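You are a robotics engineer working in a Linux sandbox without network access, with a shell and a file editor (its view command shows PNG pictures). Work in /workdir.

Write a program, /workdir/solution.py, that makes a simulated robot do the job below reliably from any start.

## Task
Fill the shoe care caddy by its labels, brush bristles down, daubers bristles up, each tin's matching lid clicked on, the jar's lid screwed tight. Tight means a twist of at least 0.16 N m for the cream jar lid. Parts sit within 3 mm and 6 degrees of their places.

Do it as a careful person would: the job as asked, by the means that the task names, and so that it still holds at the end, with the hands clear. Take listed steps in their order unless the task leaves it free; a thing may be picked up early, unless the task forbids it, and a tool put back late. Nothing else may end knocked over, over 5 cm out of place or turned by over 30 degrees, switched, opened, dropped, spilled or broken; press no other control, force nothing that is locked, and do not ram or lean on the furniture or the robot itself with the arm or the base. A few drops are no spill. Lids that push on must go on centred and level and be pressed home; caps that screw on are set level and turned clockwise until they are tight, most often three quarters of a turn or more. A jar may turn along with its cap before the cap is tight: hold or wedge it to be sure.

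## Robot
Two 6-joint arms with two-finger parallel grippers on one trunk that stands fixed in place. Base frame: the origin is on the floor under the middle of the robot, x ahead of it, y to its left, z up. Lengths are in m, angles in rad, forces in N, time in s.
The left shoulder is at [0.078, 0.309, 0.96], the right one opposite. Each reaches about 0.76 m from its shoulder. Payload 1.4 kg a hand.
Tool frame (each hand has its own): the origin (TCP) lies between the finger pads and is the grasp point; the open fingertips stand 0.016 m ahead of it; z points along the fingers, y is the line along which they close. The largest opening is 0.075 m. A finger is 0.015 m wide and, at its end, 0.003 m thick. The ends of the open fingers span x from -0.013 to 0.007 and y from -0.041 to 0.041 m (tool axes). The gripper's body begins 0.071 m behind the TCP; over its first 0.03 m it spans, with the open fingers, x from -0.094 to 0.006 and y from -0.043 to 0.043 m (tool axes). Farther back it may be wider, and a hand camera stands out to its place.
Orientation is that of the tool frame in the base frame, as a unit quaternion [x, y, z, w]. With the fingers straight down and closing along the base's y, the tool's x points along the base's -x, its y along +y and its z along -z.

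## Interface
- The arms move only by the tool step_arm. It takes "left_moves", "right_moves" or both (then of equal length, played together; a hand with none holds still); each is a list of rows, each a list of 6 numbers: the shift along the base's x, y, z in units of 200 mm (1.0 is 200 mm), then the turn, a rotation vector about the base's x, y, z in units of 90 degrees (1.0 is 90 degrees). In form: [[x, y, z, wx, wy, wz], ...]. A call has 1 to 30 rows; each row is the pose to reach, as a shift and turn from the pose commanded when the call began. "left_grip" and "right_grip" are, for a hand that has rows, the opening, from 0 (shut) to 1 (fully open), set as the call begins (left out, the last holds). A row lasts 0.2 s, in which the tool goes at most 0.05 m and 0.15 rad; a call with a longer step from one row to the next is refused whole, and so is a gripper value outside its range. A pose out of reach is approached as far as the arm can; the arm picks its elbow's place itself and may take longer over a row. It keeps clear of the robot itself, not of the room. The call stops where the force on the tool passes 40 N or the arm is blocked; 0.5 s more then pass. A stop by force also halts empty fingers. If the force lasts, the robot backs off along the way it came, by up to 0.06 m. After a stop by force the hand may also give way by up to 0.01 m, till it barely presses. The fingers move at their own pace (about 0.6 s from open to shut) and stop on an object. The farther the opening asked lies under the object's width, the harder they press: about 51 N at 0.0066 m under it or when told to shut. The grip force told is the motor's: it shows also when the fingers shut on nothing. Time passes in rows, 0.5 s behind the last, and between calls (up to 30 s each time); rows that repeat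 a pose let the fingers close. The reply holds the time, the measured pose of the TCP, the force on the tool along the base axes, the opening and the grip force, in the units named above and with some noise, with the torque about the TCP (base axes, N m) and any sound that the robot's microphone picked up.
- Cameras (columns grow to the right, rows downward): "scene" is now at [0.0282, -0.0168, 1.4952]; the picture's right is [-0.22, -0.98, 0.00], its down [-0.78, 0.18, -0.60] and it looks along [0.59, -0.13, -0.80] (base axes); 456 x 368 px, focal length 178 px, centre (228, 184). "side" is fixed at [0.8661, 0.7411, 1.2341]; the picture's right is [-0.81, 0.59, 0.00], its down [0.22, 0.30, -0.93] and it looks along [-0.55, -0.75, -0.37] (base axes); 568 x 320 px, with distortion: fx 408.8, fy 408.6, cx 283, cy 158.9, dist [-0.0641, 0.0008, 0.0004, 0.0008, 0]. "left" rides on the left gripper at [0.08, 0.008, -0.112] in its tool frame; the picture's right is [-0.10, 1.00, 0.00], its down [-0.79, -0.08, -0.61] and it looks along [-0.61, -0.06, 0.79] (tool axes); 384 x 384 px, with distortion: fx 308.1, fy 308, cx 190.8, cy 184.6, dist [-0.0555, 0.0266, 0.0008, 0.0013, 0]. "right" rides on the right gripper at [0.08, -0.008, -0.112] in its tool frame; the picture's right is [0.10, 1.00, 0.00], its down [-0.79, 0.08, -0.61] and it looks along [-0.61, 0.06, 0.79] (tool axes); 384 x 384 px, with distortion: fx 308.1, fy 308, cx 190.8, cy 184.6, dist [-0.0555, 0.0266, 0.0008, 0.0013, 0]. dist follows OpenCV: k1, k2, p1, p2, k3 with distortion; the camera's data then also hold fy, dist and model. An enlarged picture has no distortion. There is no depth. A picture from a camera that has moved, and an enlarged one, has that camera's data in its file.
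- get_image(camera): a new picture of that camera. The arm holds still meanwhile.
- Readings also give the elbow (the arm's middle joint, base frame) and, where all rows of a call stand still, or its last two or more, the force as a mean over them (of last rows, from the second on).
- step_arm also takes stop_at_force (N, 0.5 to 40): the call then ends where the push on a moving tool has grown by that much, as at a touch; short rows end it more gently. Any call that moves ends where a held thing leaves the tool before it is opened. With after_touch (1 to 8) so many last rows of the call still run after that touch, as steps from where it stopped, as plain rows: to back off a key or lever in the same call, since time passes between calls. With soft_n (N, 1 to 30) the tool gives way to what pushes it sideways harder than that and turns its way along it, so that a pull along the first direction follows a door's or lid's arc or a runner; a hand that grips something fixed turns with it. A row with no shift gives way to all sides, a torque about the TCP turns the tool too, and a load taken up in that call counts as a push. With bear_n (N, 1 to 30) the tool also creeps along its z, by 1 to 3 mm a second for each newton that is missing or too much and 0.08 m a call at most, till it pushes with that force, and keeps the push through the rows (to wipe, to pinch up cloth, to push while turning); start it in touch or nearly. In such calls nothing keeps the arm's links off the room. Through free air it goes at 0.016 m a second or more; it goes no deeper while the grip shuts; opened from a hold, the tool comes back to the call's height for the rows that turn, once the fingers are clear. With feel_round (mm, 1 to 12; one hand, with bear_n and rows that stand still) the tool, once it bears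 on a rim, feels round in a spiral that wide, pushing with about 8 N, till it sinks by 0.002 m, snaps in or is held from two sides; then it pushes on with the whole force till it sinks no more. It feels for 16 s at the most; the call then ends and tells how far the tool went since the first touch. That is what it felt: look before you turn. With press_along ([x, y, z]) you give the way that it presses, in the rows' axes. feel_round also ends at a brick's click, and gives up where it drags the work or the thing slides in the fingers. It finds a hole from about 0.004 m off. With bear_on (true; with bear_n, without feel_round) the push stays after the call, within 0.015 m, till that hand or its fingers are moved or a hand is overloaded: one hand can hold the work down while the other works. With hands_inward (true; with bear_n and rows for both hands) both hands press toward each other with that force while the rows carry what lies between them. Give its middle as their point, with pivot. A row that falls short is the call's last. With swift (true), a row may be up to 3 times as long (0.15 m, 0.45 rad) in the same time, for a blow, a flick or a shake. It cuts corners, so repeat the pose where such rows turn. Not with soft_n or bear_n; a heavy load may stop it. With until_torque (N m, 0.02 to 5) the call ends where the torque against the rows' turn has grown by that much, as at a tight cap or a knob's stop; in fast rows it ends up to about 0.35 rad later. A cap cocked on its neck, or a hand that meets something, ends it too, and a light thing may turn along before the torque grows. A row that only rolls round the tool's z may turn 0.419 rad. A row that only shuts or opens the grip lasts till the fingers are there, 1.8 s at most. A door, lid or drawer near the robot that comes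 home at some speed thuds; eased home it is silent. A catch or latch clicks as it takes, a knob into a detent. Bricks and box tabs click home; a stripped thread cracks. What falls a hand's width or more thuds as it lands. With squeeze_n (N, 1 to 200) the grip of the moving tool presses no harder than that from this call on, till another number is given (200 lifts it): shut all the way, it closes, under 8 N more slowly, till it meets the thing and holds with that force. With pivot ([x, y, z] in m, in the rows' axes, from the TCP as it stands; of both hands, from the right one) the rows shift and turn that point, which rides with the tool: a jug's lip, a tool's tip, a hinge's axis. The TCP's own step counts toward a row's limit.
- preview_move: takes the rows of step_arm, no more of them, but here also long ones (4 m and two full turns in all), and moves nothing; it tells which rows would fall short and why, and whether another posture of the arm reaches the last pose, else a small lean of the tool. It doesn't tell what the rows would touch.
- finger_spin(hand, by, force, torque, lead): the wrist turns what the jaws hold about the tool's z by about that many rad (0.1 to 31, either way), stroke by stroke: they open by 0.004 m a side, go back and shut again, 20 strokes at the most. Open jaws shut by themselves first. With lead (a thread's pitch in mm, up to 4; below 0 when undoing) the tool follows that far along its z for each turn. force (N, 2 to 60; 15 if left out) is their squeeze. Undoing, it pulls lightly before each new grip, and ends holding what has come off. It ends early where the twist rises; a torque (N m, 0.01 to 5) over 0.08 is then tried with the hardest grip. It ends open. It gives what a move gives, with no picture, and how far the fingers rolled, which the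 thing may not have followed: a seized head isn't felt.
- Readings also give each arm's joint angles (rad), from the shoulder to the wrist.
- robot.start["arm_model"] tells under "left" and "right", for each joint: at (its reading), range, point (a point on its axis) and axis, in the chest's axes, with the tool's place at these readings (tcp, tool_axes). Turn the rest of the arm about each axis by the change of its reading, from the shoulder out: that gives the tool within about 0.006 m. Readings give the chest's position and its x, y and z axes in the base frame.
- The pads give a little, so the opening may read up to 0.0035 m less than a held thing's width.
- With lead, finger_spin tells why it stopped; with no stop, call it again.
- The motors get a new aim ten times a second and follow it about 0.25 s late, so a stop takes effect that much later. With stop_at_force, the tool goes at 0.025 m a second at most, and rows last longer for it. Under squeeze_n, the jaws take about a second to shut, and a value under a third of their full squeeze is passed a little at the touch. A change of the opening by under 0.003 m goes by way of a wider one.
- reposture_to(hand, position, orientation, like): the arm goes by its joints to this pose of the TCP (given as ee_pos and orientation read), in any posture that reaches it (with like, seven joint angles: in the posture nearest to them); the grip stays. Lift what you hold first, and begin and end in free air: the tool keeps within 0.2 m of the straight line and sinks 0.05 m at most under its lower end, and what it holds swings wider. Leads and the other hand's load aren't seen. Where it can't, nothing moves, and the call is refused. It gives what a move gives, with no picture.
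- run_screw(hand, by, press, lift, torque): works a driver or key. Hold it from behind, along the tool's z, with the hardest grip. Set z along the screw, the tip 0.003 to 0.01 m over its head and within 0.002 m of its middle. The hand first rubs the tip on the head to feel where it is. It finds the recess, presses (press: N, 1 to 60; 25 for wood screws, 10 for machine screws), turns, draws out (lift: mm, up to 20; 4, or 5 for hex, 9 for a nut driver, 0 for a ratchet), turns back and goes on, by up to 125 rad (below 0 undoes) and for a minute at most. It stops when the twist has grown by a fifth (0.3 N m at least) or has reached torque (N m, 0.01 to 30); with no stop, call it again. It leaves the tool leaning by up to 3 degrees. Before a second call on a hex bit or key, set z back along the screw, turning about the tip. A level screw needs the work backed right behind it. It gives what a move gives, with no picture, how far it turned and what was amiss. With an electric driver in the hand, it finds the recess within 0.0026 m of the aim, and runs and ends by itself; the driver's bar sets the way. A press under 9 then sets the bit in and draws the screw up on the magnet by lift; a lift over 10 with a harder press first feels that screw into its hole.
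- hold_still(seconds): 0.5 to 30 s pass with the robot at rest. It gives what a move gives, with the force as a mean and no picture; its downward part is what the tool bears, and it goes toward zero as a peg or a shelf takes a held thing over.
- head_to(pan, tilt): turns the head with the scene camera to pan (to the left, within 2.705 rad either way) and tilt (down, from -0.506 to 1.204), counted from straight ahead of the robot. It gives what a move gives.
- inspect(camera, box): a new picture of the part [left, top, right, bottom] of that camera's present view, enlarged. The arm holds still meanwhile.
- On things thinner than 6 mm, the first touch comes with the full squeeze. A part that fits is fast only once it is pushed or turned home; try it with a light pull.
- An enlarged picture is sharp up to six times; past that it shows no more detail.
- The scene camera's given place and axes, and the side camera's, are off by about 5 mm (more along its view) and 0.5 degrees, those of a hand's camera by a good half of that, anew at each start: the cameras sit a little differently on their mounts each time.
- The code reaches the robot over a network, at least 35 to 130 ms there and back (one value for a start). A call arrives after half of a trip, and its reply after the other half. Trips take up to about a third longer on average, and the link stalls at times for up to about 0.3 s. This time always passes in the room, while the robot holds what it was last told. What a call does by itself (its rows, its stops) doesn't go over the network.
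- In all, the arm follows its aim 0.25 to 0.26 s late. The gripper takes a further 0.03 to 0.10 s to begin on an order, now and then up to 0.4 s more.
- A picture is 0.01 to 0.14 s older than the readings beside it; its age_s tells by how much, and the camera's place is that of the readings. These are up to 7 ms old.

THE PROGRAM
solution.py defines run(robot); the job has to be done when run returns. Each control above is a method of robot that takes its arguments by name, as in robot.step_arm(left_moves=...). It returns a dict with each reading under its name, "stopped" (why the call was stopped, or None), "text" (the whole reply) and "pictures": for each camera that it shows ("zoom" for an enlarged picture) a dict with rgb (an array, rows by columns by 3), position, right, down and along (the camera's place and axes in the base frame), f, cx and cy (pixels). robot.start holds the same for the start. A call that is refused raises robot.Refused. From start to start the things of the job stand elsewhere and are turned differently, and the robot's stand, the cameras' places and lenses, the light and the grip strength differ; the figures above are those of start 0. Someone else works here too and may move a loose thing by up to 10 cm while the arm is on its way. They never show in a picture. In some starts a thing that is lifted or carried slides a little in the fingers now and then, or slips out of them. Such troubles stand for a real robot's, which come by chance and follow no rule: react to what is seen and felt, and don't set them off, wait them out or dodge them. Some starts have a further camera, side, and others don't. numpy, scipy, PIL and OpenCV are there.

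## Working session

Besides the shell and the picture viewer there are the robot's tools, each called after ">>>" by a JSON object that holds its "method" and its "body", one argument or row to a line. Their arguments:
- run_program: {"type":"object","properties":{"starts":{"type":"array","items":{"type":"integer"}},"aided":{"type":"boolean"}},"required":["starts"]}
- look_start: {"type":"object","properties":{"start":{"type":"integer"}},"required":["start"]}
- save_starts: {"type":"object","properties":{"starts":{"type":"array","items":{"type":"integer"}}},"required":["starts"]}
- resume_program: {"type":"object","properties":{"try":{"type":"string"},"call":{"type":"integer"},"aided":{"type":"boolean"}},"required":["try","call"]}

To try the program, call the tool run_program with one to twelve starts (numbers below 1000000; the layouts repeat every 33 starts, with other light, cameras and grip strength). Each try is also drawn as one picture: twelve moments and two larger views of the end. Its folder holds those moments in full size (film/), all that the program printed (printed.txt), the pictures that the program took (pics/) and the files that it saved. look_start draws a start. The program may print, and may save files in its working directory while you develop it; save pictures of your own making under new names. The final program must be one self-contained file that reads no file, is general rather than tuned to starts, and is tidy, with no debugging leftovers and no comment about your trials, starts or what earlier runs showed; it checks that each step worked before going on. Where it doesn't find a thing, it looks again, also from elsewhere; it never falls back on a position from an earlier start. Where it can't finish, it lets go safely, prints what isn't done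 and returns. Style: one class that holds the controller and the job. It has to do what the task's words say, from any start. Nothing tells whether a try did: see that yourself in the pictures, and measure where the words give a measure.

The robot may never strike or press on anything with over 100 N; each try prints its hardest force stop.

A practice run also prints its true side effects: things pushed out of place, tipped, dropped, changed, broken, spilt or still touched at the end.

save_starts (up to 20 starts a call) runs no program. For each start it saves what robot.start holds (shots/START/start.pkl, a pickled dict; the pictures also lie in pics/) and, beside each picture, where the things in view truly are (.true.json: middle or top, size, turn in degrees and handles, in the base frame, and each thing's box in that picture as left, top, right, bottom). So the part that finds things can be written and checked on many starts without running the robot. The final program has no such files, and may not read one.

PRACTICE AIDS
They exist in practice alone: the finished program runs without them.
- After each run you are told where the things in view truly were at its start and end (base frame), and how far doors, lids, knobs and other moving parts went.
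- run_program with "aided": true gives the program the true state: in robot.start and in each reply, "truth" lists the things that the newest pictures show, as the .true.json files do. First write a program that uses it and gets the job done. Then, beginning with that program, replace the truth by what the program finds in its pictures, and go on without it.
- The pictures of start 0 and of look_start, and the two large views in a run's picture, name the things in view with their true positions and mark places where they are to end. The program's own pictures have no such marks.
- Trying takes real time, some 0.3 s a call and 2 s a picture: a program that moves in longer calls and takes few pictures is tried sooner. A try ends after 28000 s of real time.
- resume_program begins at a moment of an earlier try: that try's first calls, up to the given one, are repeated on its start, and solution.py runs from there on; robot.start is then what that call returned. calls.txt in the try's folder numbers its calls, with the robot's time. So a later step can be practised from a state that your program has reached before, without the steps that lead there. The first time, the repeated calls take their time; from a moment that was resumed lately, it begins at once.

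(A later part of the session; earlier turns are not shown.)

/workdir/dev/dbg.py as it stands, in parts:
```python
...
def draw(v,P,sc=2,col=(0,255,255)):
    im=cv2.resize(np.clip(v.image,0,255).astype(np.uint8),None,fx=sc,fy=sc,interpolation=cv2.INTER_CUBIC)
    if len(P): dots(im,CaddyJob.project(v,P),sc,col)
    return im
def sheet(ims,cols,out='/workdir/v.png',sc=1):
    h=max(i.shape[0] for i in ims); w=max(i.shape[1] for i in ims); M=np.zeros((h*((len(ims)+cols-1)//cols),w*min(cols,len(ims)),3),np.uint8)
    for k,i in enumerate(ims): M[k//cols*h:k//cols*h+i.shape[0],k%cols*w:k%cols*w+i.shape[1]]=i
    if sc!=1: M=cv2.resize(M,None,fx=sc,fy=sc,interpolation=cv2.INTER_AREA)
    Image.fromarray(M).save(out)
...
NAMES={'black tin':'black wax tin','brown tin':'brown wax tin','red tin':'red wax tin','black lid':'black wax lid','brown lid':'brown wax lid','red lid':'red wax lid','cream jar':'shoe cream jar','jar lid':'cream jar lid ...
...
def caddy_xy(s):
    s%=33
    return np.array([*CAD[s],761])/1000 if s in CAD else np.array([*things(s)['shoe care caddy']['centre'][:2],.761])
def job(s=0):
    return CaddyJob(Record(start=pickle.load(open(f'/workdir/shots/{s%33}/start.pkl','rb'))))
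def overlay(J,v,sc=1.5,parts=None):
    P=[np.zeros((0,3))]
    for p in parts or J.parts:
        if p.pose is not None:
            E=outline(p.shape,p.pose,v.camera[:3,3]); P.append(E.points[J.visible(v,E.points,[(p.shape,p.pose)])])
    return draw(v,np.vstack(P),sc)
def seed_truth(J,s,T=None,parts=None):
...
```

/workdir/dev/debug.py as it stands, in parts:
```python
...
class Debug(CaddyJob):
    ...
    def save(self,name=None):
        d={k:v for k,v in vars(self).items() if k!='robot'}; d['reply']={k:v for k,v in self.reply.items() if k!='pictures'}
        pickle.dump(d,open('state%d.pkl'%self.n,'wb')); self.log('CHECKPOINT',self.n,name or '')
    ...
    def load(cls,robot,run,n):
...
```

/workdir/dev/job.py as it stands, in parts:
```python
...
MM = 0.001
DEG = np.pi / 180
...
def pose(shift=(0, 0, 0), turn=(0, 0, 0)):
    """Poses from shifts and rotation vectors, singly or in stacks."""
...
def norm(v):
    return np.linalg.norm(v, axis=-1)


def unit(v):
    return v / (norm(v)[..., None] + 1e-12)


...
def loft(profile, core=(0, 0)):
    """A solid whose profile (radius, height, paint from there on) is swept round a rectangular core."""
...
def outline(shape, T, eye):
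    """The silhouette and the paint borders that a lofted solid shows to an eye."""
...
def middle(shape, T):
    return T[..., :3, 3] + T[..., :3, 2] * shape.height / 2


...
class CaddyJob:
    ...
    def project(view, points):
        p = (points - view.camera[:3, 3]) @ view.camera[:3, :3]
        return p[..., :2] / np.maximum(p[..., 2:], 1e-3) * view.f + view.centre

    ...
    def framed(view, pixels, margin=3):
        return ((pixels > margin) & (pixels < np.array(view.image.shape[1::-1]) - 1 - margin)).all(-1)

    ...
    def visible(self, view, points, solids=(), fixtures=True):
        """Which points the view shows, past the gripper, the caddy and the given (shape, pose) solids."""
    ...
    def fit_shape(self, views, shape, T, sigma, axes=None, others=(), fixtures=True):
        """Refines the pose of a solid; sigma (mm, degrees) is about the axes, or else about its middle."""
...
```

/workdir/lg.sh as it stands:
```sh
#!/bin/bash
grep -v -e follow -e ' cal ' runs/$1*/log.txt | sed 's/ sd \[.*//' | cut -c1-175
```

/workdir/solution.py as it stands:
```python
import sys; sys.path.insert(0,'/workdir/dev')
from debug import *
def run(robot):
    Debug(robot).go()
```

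```bash
cd /workdir; ls -dt runs/* | head -4; for d in $(ls -dt runs/* | head -2); do ls $d; tail -3 $d/log.txt; done
```

```text
runs/033_start39
runs/033_start37
runs/032_start3
runs/024_start3
kicks.txt
log.txt
pics
printed.txt
solution.py
state155.pkl
state194.pkl
state200.pkl
state246.pkl
state286.pkl
state29.pkl
state319.pkl
state359.pkl
state396.pkl
state460.pkl
views
 497  726.3  press ask 10 a0 F [1.3 1.1 6.1] Mz 0.02 [-0.1 -1.1 -1.0 | -0.1 0.2 0.1]
 498  727.4  press ask 16 a0 F [-2.4  0.  12.1] Mz 0.02 [-0.5 -0.8 -1.8 | -0.1 0.3 0.0]
 500  729.8  grip 69.9 -> 70.1 0.0
kicks.txt
log.txt
pics
printed.txt
solution.py
state130.pkl
state168.pkl
state210.pkl
state241.pkl
state248.pkl
state27.pkl
state279.pkl
state308.pkl
state339.pkl
state34.pkl
state372.pkl
state398.pkl
state81.pkl
views
 432  754.5  press ask 8 a135 F [-1.3 -1.1  5.6] Mz 0.1 [1.6 -1.3 1.8 | -0.5 -0.2 0.3]
 433  756.4  press ask 8 a150 F [-1.2 -0.5  5.7] Mz 0.1 [1.1 -1.6 1.6 | -0.7 -0.3 0.1]
 435  758.9  grip 66.8 -> 66.7 0.0
```

```bash
cd /workdir; for d in runs/033_start3[79]; do cat $d/printed.txt | tail -5; stat -c '%y' $d/log.txt $d/solution.py; grep -E 'RESULT|FOUND!|DROPPED|STOP [^N]' $d/log.txt | cut -c1-170; tail -4 $d/log.txt; done; free -m; dmesg 2>/dev/null | tail -3
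```

```text
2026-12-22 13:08:24.357764363 +0000
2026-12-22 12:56:20.991821512 +0000
  29   81.2 RESULT suede block rH0.5@10 lost calls 2  
  76  151.7 RESULT suede block rH0.5@10 DONE calls 42 (63.9 -21.0 10.2 t0.0) true [ 64. -21.  27.] t0 y-90.0 est-true [-0.1 -0.   0.2]
 125  225.3 RESULT brush rH0.7@30 DONE calls 44 (63.8 82.4 10.2 t0.0) true [64. 81. 28.] t0 y90.0 est-true [-0.2  1.4  0.7]
 162  283.2 RESULT black tin lH0.1@0 DONE calls 32 (-36.5 111.0 10.3 t0.0) true [-36. 111.  24.] t0 y-40.0 est-true [-0.5  0.  -0.3]
 205  346.4 RESULT black lid rH0.2@10 DONE calls 37 (-36.5 111.0 25.5 t0.0) true [-37. 111.  33.] t0 y-47.0 est-true [ 0.5  0.  -0. ]
 235  396.5 RESULT brown tin lH0.1@5 DONE calls 25 (-36.5 37.0 10.3 t0.0) true [-35.  37.  24.] t0 y-72.0 est-true [-1.5 -0.  -0.3]
 243  418.0 RESULT brown lid rH0.2@-25 lost calls 2  
 274  473.3 RESULT brown lid rH0.3@-25 DONE calls 26 (-36.5 37.0 25.5 t0.0) true [-35.  37.  33.] t0 y27.0 est-true [-1.5 -0.  -0. ]
 303  522.2 RESULT red tin lH0.2@15 DONE calls 24 (-36.5 -37.0 10.3 t0.0) true [-36. -37.  24.] t0 y41.0 est-true [-0.5 -0.  -0.3]
 334  576.2 RESULT red lid rH0.9@-30 DONE calls 26 (-36.5 -37.0 25.5 t0.0) true [-37. -37.  33.] t0 y3.0 est-true [ 0.5 -0.  -0. ]
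 367  630.0 RESULT cream jar lH0.3@30 DONE calls 28 (-36.5 -111.0 10.3 t0.0) true [ -36. -111.   36.] t0 y-177.0 est-true [-0.5  0.   0.3]
 392  683.3 RESULT jar lid lr1.4@0(-127,60,t0) moved calls 20 (-126.3 58.9 -0.3 t0.2) true [-126.   59.    8.] t0 y-133.0 est-true [-0.3 -0.1 -0.3]
 431  752.9  press ask 8 a120 F [-0.4  0.3  6. ] Mz 0.05 [2.0 -1.5 1.9 | -0.4 -0.2 0.0]
 432  754.5  press ask 8 a135 F [-1.3 -1.1  5.6] Mz 0.1 [1.6 -1.3 1.8 | -0.5 -0.2 0.3]
 433  756.4  press ask 8 a150 F [-1.2 -0.5  5.7] Mz 0.1 [1.1 -1.6 1.6 | -0.7 -0.3 0.1]
 435  758.9  grip 66.8 -> 66.7 0.0
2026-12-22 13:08:26.469998254 +0000
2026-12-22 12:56:20.856890655 +0000
   8    9.6  FOUND! v1 brush m 1.30 (-13.7 -392.5 -12.7 t2.5) true [ -22. -382.   18.] t0 y-5.0 est-true [  8.2  -9.7 -12.2]
 150  228.9 RESULT suede block rH0.6@20 FAILED calls 121 (-125.5 0.5 -1.0 t0.1) true [-127.    0.   17.] t0 y-150.0 est-true [ 1.5  0.5 -1. ]
 189  289.3 RESULT suede block rH0.5@-5 DONE calls 34 (63.9 -21.0 10.2 t0.0) true [ 64. -21.  27.] t0 y90.0 est-true [-0.1 -0.   0.2]
 196  303.1 RESULT brush rH0.8@40 moved calls 2 (-20.0 -381.4 -3.4 t0.6) true [ -22. -382.   18.] t0 y-5.0 est-true [ 2.1  0.5 -2.9]
 241  362.9 RESULT brush rH0.7@40 DONE calls 41 (63.8 82.4 10.2 t0.0) true [64. 81. 28.] t0 y90.0 est-true [-0.2  1.4  0.7]
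 280  423.2 RESULT black tin lH0.2@-10 DONE calls 34 (-36.5 111.0 10.3 t0.0) true [-37. 111.  24.] t0 y118.0 est-true [ 0.5  0.  -0.3]
 314  477.2 RESULT black lid rH0.2@10 DONE calls 28 (-36.5 111.0 25.5 t0.0) true [-37. 111.  33.] t0 y-28.0 est-true [ 0.5  0.  -0. ]
 354  534.1 RESULT brown tin lH0.2@15 DONE calls 35 (-36.5 37.0 10.3 t0.0) true [-35.  38.  24.] t0 y-147.0 est-true [-1.5 -1.  -0.3]
 391  591.5 RESULT brown lid rH0.3@-5 DONE calls 32 (-36.5 37.0 25.5 t0.0) true [-37.  37.  33.] t0 y-20.0 est-true [ 0.5 -0.  -0. ]
 455  668.3 RESULT red tin lH0.4@25 DONE calls 59 (-36.5 -37.0 10.3 t0.0) true [-36. -37.  24.] t0 y-131.0 est-true [-0.5  0.  -0.3]
 495  724.0  lower stopped -0.0 above (-36.1 -37.7 25.5 t0.2) F [-0.7  0.4  2.5] [-0.11 -0.07 -0.03]
 497  726.3  press ask 10 a0 F [1.3 1.1 6.1] Mz 0.02 [-0.1 -1.1 -1.0 | -0.1 0.2 0.1]
 498  727.4  press ask 16 a0 F [-2.4  0.  12.1] Mz 0.02 [-0.5 -0.8 -1.8 | -0.1 0.3 0.0]
 500  729.8  grip 69.9 -> 70.1 0.0
               total        used        free      shared  buff/cache   available
Mem:            3984         324        3501          13         381        3660
Swap:              0           0           0
```

```bash
cd /workdir; ./lg.sh 033_start39 | awk '$1>=29 && $1<=150' | cut -c1-160 | head -70
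```

```text
  29   80.8 PLAN suede block rH0.6@20 0.2s
  29   80.8 CHECKPOINT 29 MOVE suede block rH0.6@20
  31   86.5  located suede block merit 1.66 sup 0.70 n 72 [6.0 -4.0 1.4 | -0.4 -0.3 0.2] (85.6 -349.0 1.2 t0.5)
  32   87.9  settle 0.3 in 1 miss [0.4 -0.4 2.4 | -0.5 -0.8 0.0]
  34   90.6  settle 0.4 in 1 miss [0.1 0.5 0.5 | -0.2 0.2 -0.0]
  35   92.6  grip 0.0 -> 24.8 54.1
  35   92.6  pick True
  41  107.1  hold suede block sup 0.65 n 48 change [0.8 -0.4 -3.3 | 0.2 -0.5 -1.0] (65.1 -24.4 42.3 t0.1) true [ 65. -27.  60.] t0 y-89.0 est-true [ 0.   2.6 -0
  43  109.3  settle 0.8 in 2 miss [0.1 0.4 0.2 | 1.0 0.7 -0.2]
  45  110.5  hold suede block sup 0.59 n 47 change [-0.3 -0.1 0.4 | 0.1 -0.2 -0.1] (65.5 -19.6 32.3 t1.2) true [ 66. -23.  50.] t1 y-91.0 est-true [-0.4  3.1 -0
  45  110.5  settle 1.9 in 0 miss [0.3 0.9 0.8 | 1.1 0.5 -0.3]
  50  115.4  settle 0.5 in 5 miss [0.1 -0.0 0.7 | 0.9 0.3 0.7]
  52  116.6  hold suede block sup 0.59 n 47 change [0.1 0.0 -0.2 | 0.0 0.0 -0.1] (64.3 -21.0 31.9 t0.9) true [ 65. -24.  50.] t1 y-90.0 est-true [-0.6  2.7 -1.1
  52  116.6  settle 2.6 in 0 miss [-0.9 -0.4 0.4 | 0.8 0.4 0.8]
  60  124.7  settle 0.6 in 8 miss [-0.1 0.0 -0.6 | 1.0 0.4 0.3]
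  62  125.8  hold suede block sup 0.57 n 47 change [-0.2 0.1 0.4 | -0.1 -0.5 -0.3] (65.7 -19.8 30.9 t1.5) true [ 66. -23.  49.] t1 y-90.0 est-true [-0.2  2.7 -1
  62  125.8  settle 2.1 in 0 miss [0.4 0.7 -0.6 | 1.5 0.3 0.7]
  63  127.0  settle 0.7 in 1 miss [-0.3 0.1 -0.7 | 1.3 0.5 -0.1]
  65  128.2  hold suede block sup 0.59 n 45 change [-0.3 0.1 0.4 | 0.1 0.7 -0.3] (65.0 -20.2 30.5 t0.7) true [ 65. -24.  49.] t1 y-91.0 est-true [ 0.1  3.6 -1.5
  65  128.2  settle 1.0 in 0 miss [-0.3 0.3 -0.9 | 0.6 0.3 0.1]
  66  130.1  enter True [-0.1 0.4 -1.5 | 0.4 0.9 0.1] F [-7.8 -2.2 -1.5]
  67  132.3  lower stopped 14.8 above (64.6 -20.3 25.0 t0.7) F [3.7 1.6 7. ] [-0.16  0.01 -0.04]
  73  138.7  hold suede block sup 0.69 n 46 change [0.8 0.1 -1.0 | -0.3 0.9 0.9] (63.1 -22.6 45.3 t1.0) true [ 63. -25.  63.] t1 y-91.0 est-true [ 0.3  2.6 -0.7
  78  144.2  settle 0.5 in 5 miss [0.1 0.0 0.9 | -0.1 -0.0 0.5]
  80  145.4  hold suede block sup 0.56 n 47 change [-0.5 -0.1 0.6 | 0.1 -1.4 -0.3] (65.4 -19.9 31.4 t1.3) true [ 65. -23.  50.] t1 y-90.0 est-true [ 0.4  2.7 -1
  80  145.4  settle 1.6 in 0 miss [0.2 0.7 -0.1 | 1.3 -0.2 0.7]
  82  147.5  settle 0.8 in 2 miss [-0.2 0.3 -0.3 | 1.2 0.0 -0.2]
  83  149.3  enter True [-0.0 0.3 -1.7 | 1.0 0.6 -0.2] F [ 0.  -0.2  1.3]
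  84  151.5  lower stopped 14.1 above (64.8 -21.4 24.3 t0.6) F [-5.5 -1.1  5.7] [-0.13  0.02 -0.01]
  90  158.1  hold suede block sup 0.67 n 47 change [0.2 0.0 -0.2 | 0.1 0.0 0.4] (63.4 -21.6 45.2 t0.0) true [ 64. -24.  63.] t0 y-91.0 est-true [-0.6  2.4 -0.8]
  92  161.0  settle 0.4 in 2 miss [-0.1 -0.2 -0.7 | 0.1 -0.0 0.2]
  94  162.2  hold suede block sup 0.58 n 47 change [0.2 0.1 -0.1 | -0.1 0.5 -0.1] (65.1 -20.8 30.6 t0.4) true [ 65. -23.  49.] t0 y-90.0 est-true [ 0.1  2.4 -1.
  94  162.2  settle 0.4 in 0 miss [-0.1 -0.2 -0.9 | -0.3 0.1 0.3]
  95  164.3  enter False [1.6 0.3 1.3 | -0.5 0.3 0.3] F [-4.7 -0.8  0.2]
 100  169.4  hold suede block sup 0.64 n 47 change [-0.3 0.1 0.3 | 0.1 -0.3 -0.2] (64.1 -21.1 42.2 t0.4) true [ 64. -24.  60.] t0 y-91.0 est-true [ 0.1  2.8 -0.
 109  178.3  settle 0.8 in 9 miss [0.2 0.4 1.6 | 0.4 -0.2 0.8]
 111  179.4  hold suede block sup 0.61 n 48 change [-0.4 -0.3 0.5 | 0.3 -0.6 0.5] (66.6 -19.6 35.3 t1.2) true [ 66. -23.  54.] t0 y-90.0 est-true [ 0.4  3.1 -1.
 111  179.4  settle 1.6 in 0 miss [1.3 1.0 3.7 | 1.1 -0.5 0.3]
 112  180.5  settle 0.8 in 1 miss [-0.2 -0.3 0.2 | 0.8 0.1 -0.3]
 113  182.3  enter True [-1.8 -0.5 -1.6 | 0.5 1.0 -0.3] F [-8.5 -3.8 -0.9]
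 114  184.4  lower stopped 14.3 above (63.5 -21.7 24.5 t0.3) F [-4.  -1.5  5.4] [-0.09  0.04 -0.01]
 120  190.8  hold suede block sup 0.65 n 48 change [0.7 0.1 -1.0 | -0.2 1.1 0.2] (63.4 -23.4 42.4 t1.5) true [ 64. -25.  60.] t1 y-90.0 est-true [-0.4  2.  -0.6
 123  194.0  settle 0.8 in 3 miss [0.3 -0.3 0.6 | -0.7 0.9 -0.3]
 125  195.2  hold suede block sup 0.58 n 48 change [-0.4 -0.0 0.5 | 0.1 -0.3 0.1] (65.5 -19.8 31.7 t0.9) true [ 66. -22.  50.] t1 y-90.0 est-true [-0.2  2.3 -1.
 125  195.2  settle 1.5 in 0 miss [0.3 0.7 0.2 | -0.4 0.8 -0.4]
 132  202.2  settle 0.8 in 7 miss [-0.2 -0.3 -1.8 | -0.8 1.1 0.2]
 133  203.9  enter False [0.6 0.1 -0.0 | -0.8 1.3 0.2] F [-9.1 -2.3 -0.3]
 140  216.7  hold suede block sup 0.71 n 45 change [1.2 0.5 -1.6 | -0.3 1.9 -0.1] (-126.7 -0.6 19.5 t1.5) true [-127.   -1.   37.] t0 y-150.0 est-true [ 0.7  0.
 143  220.3  settle 0.9 in 3 miss [1.6 0.7 1.6 | 0.2 0.3 -0.0]
 144  222.1  lower stopped -0.9 above (-126.1 -0.1 -0.9 t0.2) F [-3.  -2.5  4.1] [-0.08  0.07  0.  ]
 148  226.7  grip 39.7 -> 39.6 0.0
 150  228.9  located suede block merit 1.68 sup 0.74 n 72 [0.1 0.7 -0.7 | -0.2 -0.0 -0.0] (-125.5 0.5 -1.0 t0.1)
 150  228.9 RESULT suede block rH0.6@20 FAILED calls 121 (-125.5 0.5 -1.0 t0.1) true [-127.    0.   17.] t0 y-150.0 est-true [ 1.5  0.5 -1. ]
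```

```bash
cd /workdir; grep ' cal ' runs/033_start39/log.txt | sed -n 9,14p | cut -c1-150; cat dev/t10.py; python dev/t10.py 033_start39 'suede block' 11 12 13 14
```

```text
  31   86.5  cal right v10 sup 0.65 n 13 jump [0.0 0.0 0.0 | 0.0 0.0 0.0] sd [0.9 0.9 1.0 | 0.2 0.2 0.2]
  41  107.1  cal right v11 sup 0.68 n 213 jump [0.2 0.8 -0.5 | -0.2 0.2 0.2] sd [0.1 0.2 0.2 | 0.1 0.1 0.1]
  45  110.5  cal right v12 sup 0.67 n 203 jump [-0.1 0.2 0.8 | 0.0 -0.0 -0.2] sd [0.1 0.2 0.2 | 0.1 0.1 0.0]
  52  116.6  cal right v13 sup 0.66 n 209 jump [-0.8 -0.3 -0.6 | -0.1 0.2 0.1] sd [0.1 0.2 0.2 | 0.1 0.1 0.0]
  62  125.8  cal right v14 sup 0.66 n 203 jump [0.6 0.3 0.4 | 0.0 -0.1 0.0] sd [0.1 0.2 0.2 | 0.1 0.1 0.0]
  65  128.2  cal right v15 sup 0.66 n 203 jump [0.0 -0.1 0.0 | -0.1 -0.0 -0.1] sd [0.1 0.1 0.2 | 0.1 0.1 0.0]
from dbg import *
run=glob.glob('/workdir/runs/'+sys.argv[1]+'*')[0]; name=sys.argv[2]; J=job(0); p={q.name:q for q in J.parts}[name]; ims=[]
for k in map(int,sys.argv[3:]):
    d=pickle.load(open(f'{run}/views/{k:03d}.pkl','rb')); v=d['view']; v.image=v.image.astype(np.float32); T=d['poses'][name]
    E=outline(p.shape,T,v.camera[:3,3]); P=E.points[J.visible(v,E.points,[(p.shape,T)])]; u=J.project(v,middle(p.shape,T))*3
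    x0,y0=np.clip(u-250,0,1152-500).astype(int)
    ims+=[draw(v,[],3)[y0:y0+500,x0:x0+500],draw(v,P,3)[y0:y0+500,x0:x0+500]]
sheet(ims,2)
```

View /workdir/v.png

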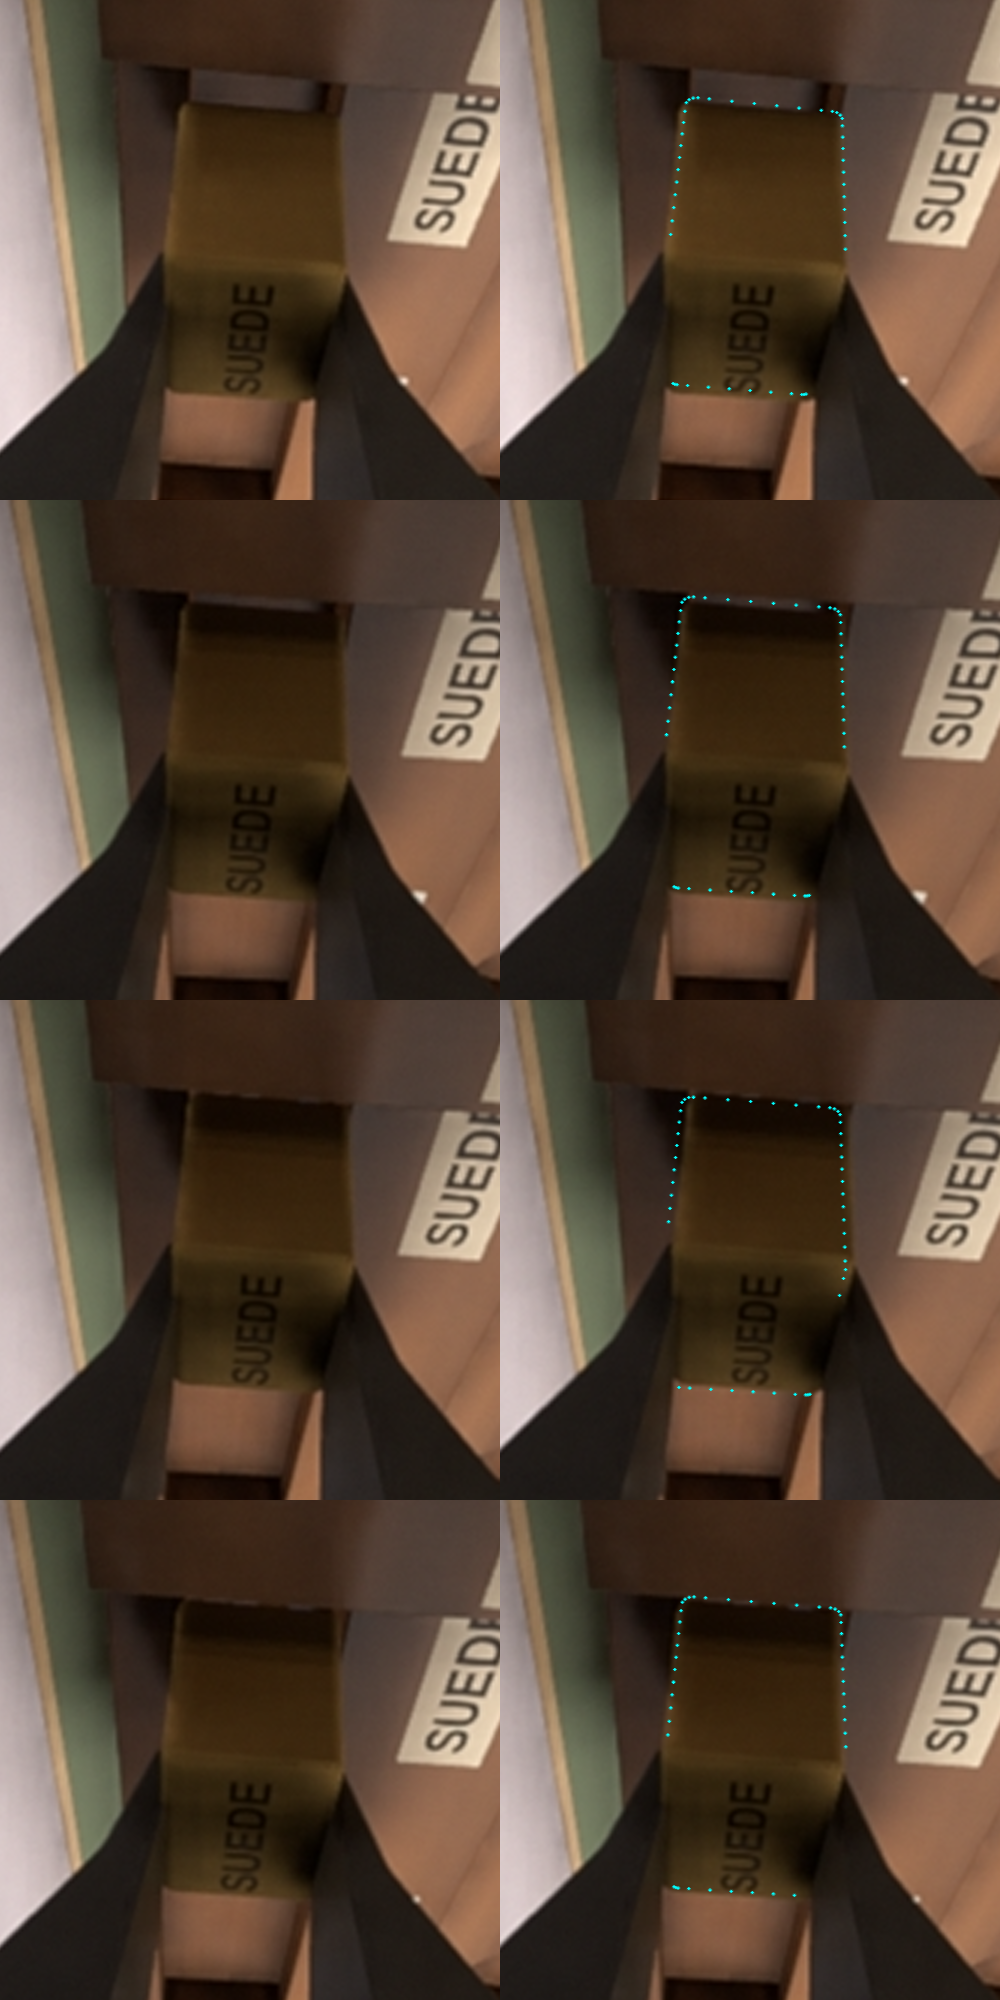

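```bash
cd /workdir; cat > dev/t13.py <<'E'
"""depth bias of free fits along the ray, per part, over saved hand views"""
from dbg import *
def cases(name,runs,maxd=.24):
    J=job(0); p={q.name:q for q in J.parts}[name]; out=[]
    for run in runs:
      for r in sorted(glob.glob('/workdir/runs/'+run+'*')):
        s=int(r.split('start')[-1].split('_')[0]); cal={}
        for l in open(r+'/log.txt'):
            if ' cal ' in l: w=l.split(); cal[int(w[4][1:])]=int(w[8])
        for f in sorted(glob.glob(r+'/views/*.pkl')):
            k=int(f[-7:-4])
            if cal.get(k,0)<70: continue
            d=pickle.load(open(f,'rb')); v=d['view']; T=d['poses'][name]; t=(d['truth'] or {}).get(NAMES[name])
            if v.hand is None or T is None or t is None: continue
            c=np.array(t['centre'])-caddy_xy(s)
            if norm(c-middle(p.shape,T))>.006 or norm(c-v.camera[:3,3])>maxd or not J.framed(v,J.project(v,c),40): continue
            if any(h and h!=name for h in d['held']): continue
            T=pose(c-middle(p.shape,T))@T; v.image=v.image.astype(np.float32)
            others=[(q.shape,d['poses'][q.name]) for q in J.parts if q is not p and d['poses'][q.name] is not None]
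            if J.visible(v,outline(p.shape,T,v.camera[:3,3]).points,others).mean()<.55: continue
            out.append((f'{s}:{k}',v,T,others,name in d['held']))
    return J,p,out
def errors(J,shape,C):
    R=[]
    for tag,v,T,others,held in C:
        f=J.fit_shape([v],shape,T,(4,4,4,.7,.7,1),others=others); e=middle(shape,f.pose)-middle(shape,T); ray=unit(middle(shape,T)-v.camera[:3,3])
        R.append((e@ray/MM,e@v.camera[:3,1]/MM,f.support,held))
    return np.array(R)
if __name__=='__main__':
    for name in sys.argv[2:]:
        J,p,C=cases(name,sys.argv[1].split(','))
        if not C: continue
        R=errors(J,p.shape,C); o=name
        for h in (0,1):
            r=R[R[:,3]==h]
            if len(r): o+=' | %s n %d depth %.1f+-%.1f sup %.2f'%(('free','held')[h],len(r),np.median(r[:,0]),r[:,0].std(),r[:,2].mean())
        print(o)
E
python dev/t13.py 033 'suede block' brush 'black tin' 'brown tin' 'red tin' 'black lid' 'brown lid' 'red lid' 'cream jar' 'jar lid' 'black dauber' 'white dauber'; grep -h 'cal right' runs/033_start37/log.txt | awk '$1>=80 && $1<=125' | cut -c1-50 | tr '\n' ' '
```

```text
suede block | free n 4 depth 3.0+-0.3 sup 0.76 | held n 21 depth 2.3+-0.8 sup 0.64
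brush | free n 3 depth 1.4+-0.3 sup 0.72 | held n 4 depth 2.5+-0.4 sup 0.55
black tin | free n 2 depth -0.6+-0.1 sup 0.55 | held n 6 depth -1.1+-0.3 sup 0.54
brown tin | free n 2 depth -0.1+-0.3 sup 0.48 | held n 6 depth -1.1+-0.3 sup 0.57
red tin | free n 2 depth 0.1+-0.6 sup 0.55 | held n 7 depth -1.5+-0.5 sup 0.60
black lid | free n 3 depth 1.1+-0.5 sup 0.69 | held n 6 depth 0.9+-0.6 sup 0.65
brown lid | free n 2 depth 0.0+-0.9 sup 0.71 | held n 5 depth -0.4+-0.4 sup 0.63
red lid | free n 1 depth -0.2+-0.0 sup 0.76 | held n 7 depth -0.4+-0.3 sup 0.73
cream jar | free n 1 depth 2.6+-0.0 sup 0.50 | held n 2 depth 1.4+-0.1 sup 0.46
jar lid | free n 2 depth 0.3+-0.3 sup 0.71 | held n 4 depth 0.6+-0.2 sup 0.69
white dauber | free n 2 depth -3.8+-3.3 sup 0.53
  84  170.2  cal right v17 sup 0.73 n 252 jump [0.   97  191.8  cal right v18 sup 0.68 n 98 jump [-0.  109  204.4  cal right v19 sup 0.69 n 93 jump [0.1  125  225.3  cal right v20 sup 0.72 n 130 jump [0. 
```

```bash
cd /workdir; cat dev/rings.py | head -30; python dev/t10.py 033_start37 brush 17 19; python - <<'E'
from PIL import Image
a=Image.open('/workdir/v.png'); a.save('/tmp/a.png')
E
```

```text
from dbg import *
from scipy.optimize import minimize
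def load(run,ks):
    V=[]
    for k in ks:
        v=pickle.load(open(glob.glob(f'/workdir/runs/{run}*/views/{k:03d}.pkl')[0],'rb'))['view']; v.image=v.image.astype(np.float32); V.append(v)
    return V
def strength(v,c,r,z,arc):
    """r,z arrays (mm) -> mean contrast across the ring"""
    e=v.camera[:3,3]-c; a=np.arctan2(e[1],e[0])+arc
    P=c+np.stack(np.broadcast_arrays(r[...,None]*np.cos(a),r[...,None]*np.sin(a),z[...,None]+0*a),-1)*MM
    u=CaddyJob.project(v,P); t=unit(CaddyJob.project(v,P+1e-4*np.stack([-np.sin(a),np.cos(a),0*a],-1))-u); n=t[...,::-1]*[1,-1]
    A,B=CaddyJob.sample(v.image,u+n*.8),CaddyJob.sample(v.image,u-n*.8)
    s=norm(A-B)/(norm(A+B)/2+60); return (s/(s+.15)).mean(-1)
NEAR=np.linspace(-70,70,25)*DEG; FAR=NEAR+np.pi; ALL=np.linspace(0,2*np.pi,48,endpoint=False)
def ringfit(V,c,r,z,arc=ALL,free=True):
    f=lambda x:-sum(strength(v,c+(np.r_[x[2:],0]*MM if free else 0),np.array(x[0]),np.array(x[1]),arc) for v in V)
    x0=np.r_[r,z,0,0] if free else np.r_[r,z]
    best=min((minimize(f,x0+d,method='Nelder-Mead',options=dict(initial_simplex=x0+d+np.vstack([0*x0,np.eye(len(x0))*.25]),xatol=.01)) for d in np.random.default_rng(0).normal(size=(6,len(x0)))*.3),key=lambda o:o.fun)
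    return best.x,-best.fun/len(V)
def chart(V,c,rr,zz,sc=16):
    R,Zz=np.meshgrid(np.arange(*rr,1/sc),np.arange(zz[1],zz[0],-1/sc)); R=R[::2,::2]; Zz=Zz[::2,::2]
    n=np.mean([strength(v,c,R,Zz,NEAR) for v in V],0); f=np.mean([strength(v,c,R,Zz,FAR) for v in V],0)
    im=cv2.resize(np.clip(np.stack([n,n*.5+f*.5,f],-1)*420,0,255).astype(np.uint8),None,fx=2,fy=2,interpolation=cv2.INTER_CUBIC)
    for r in range(int(rr[0])+1,int(rr[1]),2): cv2.putText(im,str(r),(int((r-rr[0])*sc)-1,14),0,.35,(255,255,255)); im[16:24,int((r-rr[0])*sc)]=255
    for z in range(int(zz[0])+1,int(zz[1]),2): cv2.putText(im,str(z),(8,int((zz[1]-z)*sc)+4),0,.35,(255,255,255)); im[int((zz[1]-z)*sc),:7]=255
    return im
```

View /workdir/v.png

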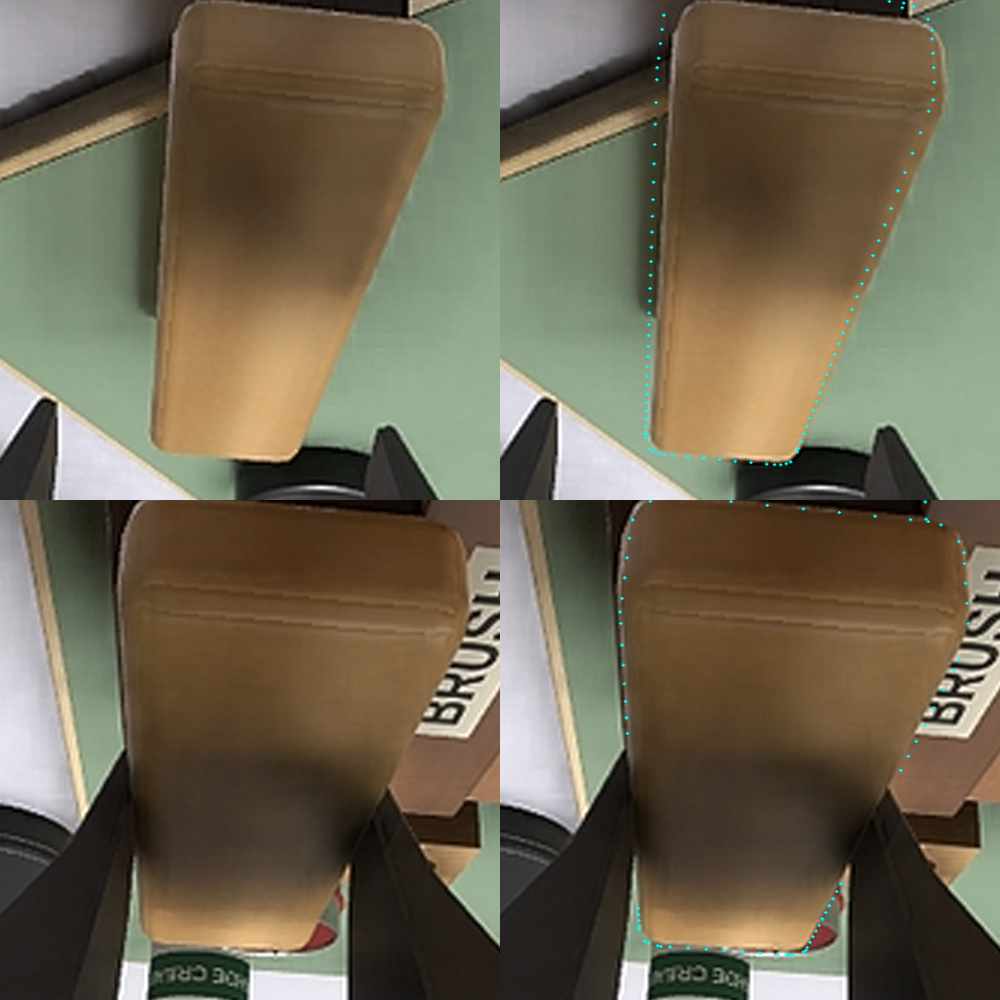

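```bash
cd /workdir; cat > dev/t14.py <<'E'
from t13 import *
from scipy.optimize import minimize
def rounded(z0,z1,r,paint,r0=None):
    r0=r if r0 is None else r0; A=np.array([0,30,60,90])*DEG
    return [(r-r0+max(r0*np.sin(a),.01),z0+r0-r0*np.cos(a),paint) for a in A]+[(max(r*np.cos(a),.01),z1-r+r*np.sin(a),paint) for a in A]
def block(x): return loft([(0,0,'yellow')]+rounded(0,34,x[2],'yellow')+[(0,34,'yellow')],core=(x[0]-x[2],x[1]-x[2]))
def brush(x): return loft([(0,0,'black'),(x[2]-x[4],0,'black'),(x[2]-x[4],x[3],'beech')]+rounded(x[3],37,x[2],'beech',min(x[4]-.1,x[2]))+[(0,37,'beech')],core=(x[0]-x[2],x[1]-x[2]))
name,make,x0={'block':('suede block',block,[18,13,2]),'brush':('brush',brush,[60,19,5,21,4])}[sys.argv[1]]
J,p,C=cases(name,sys.argv[2].split(',')); C=C[::max(1,len(C)//24)]
def cost(x,show=False):
    J.random=np.random.default_rng(0); sh=make(x); E=[]
    for tag,v,T,others,held in C:
        f=J.fit_shape([v],sh,T,(2,2,2,.7,.7,1),others=others); E.append([*(middle(sh,f.pose)-middle(sh,T))/MM,f.support])
    E=np.array(E); c=np.log1p(norm(E[:,:3])**2).mean()-10*E[:,3].mean()
    if show: print(np.round(x,2),'cost %.3f'%c,'rms',np.sqrt((E[:,:3]**2).mean(0)),'sup %.3f'%E[:,3].mean(),len(C),flush=True)
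    return c
cost(x0,1); x0=np.array(x0,float)
r=minimize(cost,x0,method='Nelder-Mead',options=dict(initial_simplex=x0+np.vstack([0*x0,-np.eye(len(x0))*.5]),maxfev=90)); cost(r.x,1)
E
cd dev; (OMP_NUM_THREADS=1 python t14.py block 033 &  OMP_NUM_THREADS=1 python t14.py brush 033; wait); cd ..; python - <<'E'
import sys; sys.path.insert(0,'dev')
from dbg import *
ims=[]
for r,s in (('033_start39',39),('033_start37',37)):
    d=pickle.load(open(f'runs/{r}/views/001.pkl','rb')); v=d['view']; v.image=v.image.astype(np.float32); J=job(s); seed_truth(J,s); p=J.parts[1]
    u=(J.project(v,middle(p.shape,p.pose))*4).astype(int); x0,y0=np.maximum(u-[330,230],0)
    ims+=[draw(v,[],4)[y0:y0+460,x0:x0+660],overlay(J,v,4,[p])[y0:y0+460,x0:x0+660]]
sheet(ims,2)
E
```

```text
[60 19  5 21  4] cost -5.451 rms [0.3  0.59 1.06] sup 0.633 7
[18 13  2] cost -5.350 rms [0.45 1.5  0.74] sup 0.658 25
[59.53 19.11  4.93 21.02  4.38] cost -5.756 rms [0.27 0.45 0.82] sup 0.636 7
[17.92 12.83  2.  ] cost -5.866 rms [0.34 0.89 0.67] sup 0.665 25
```

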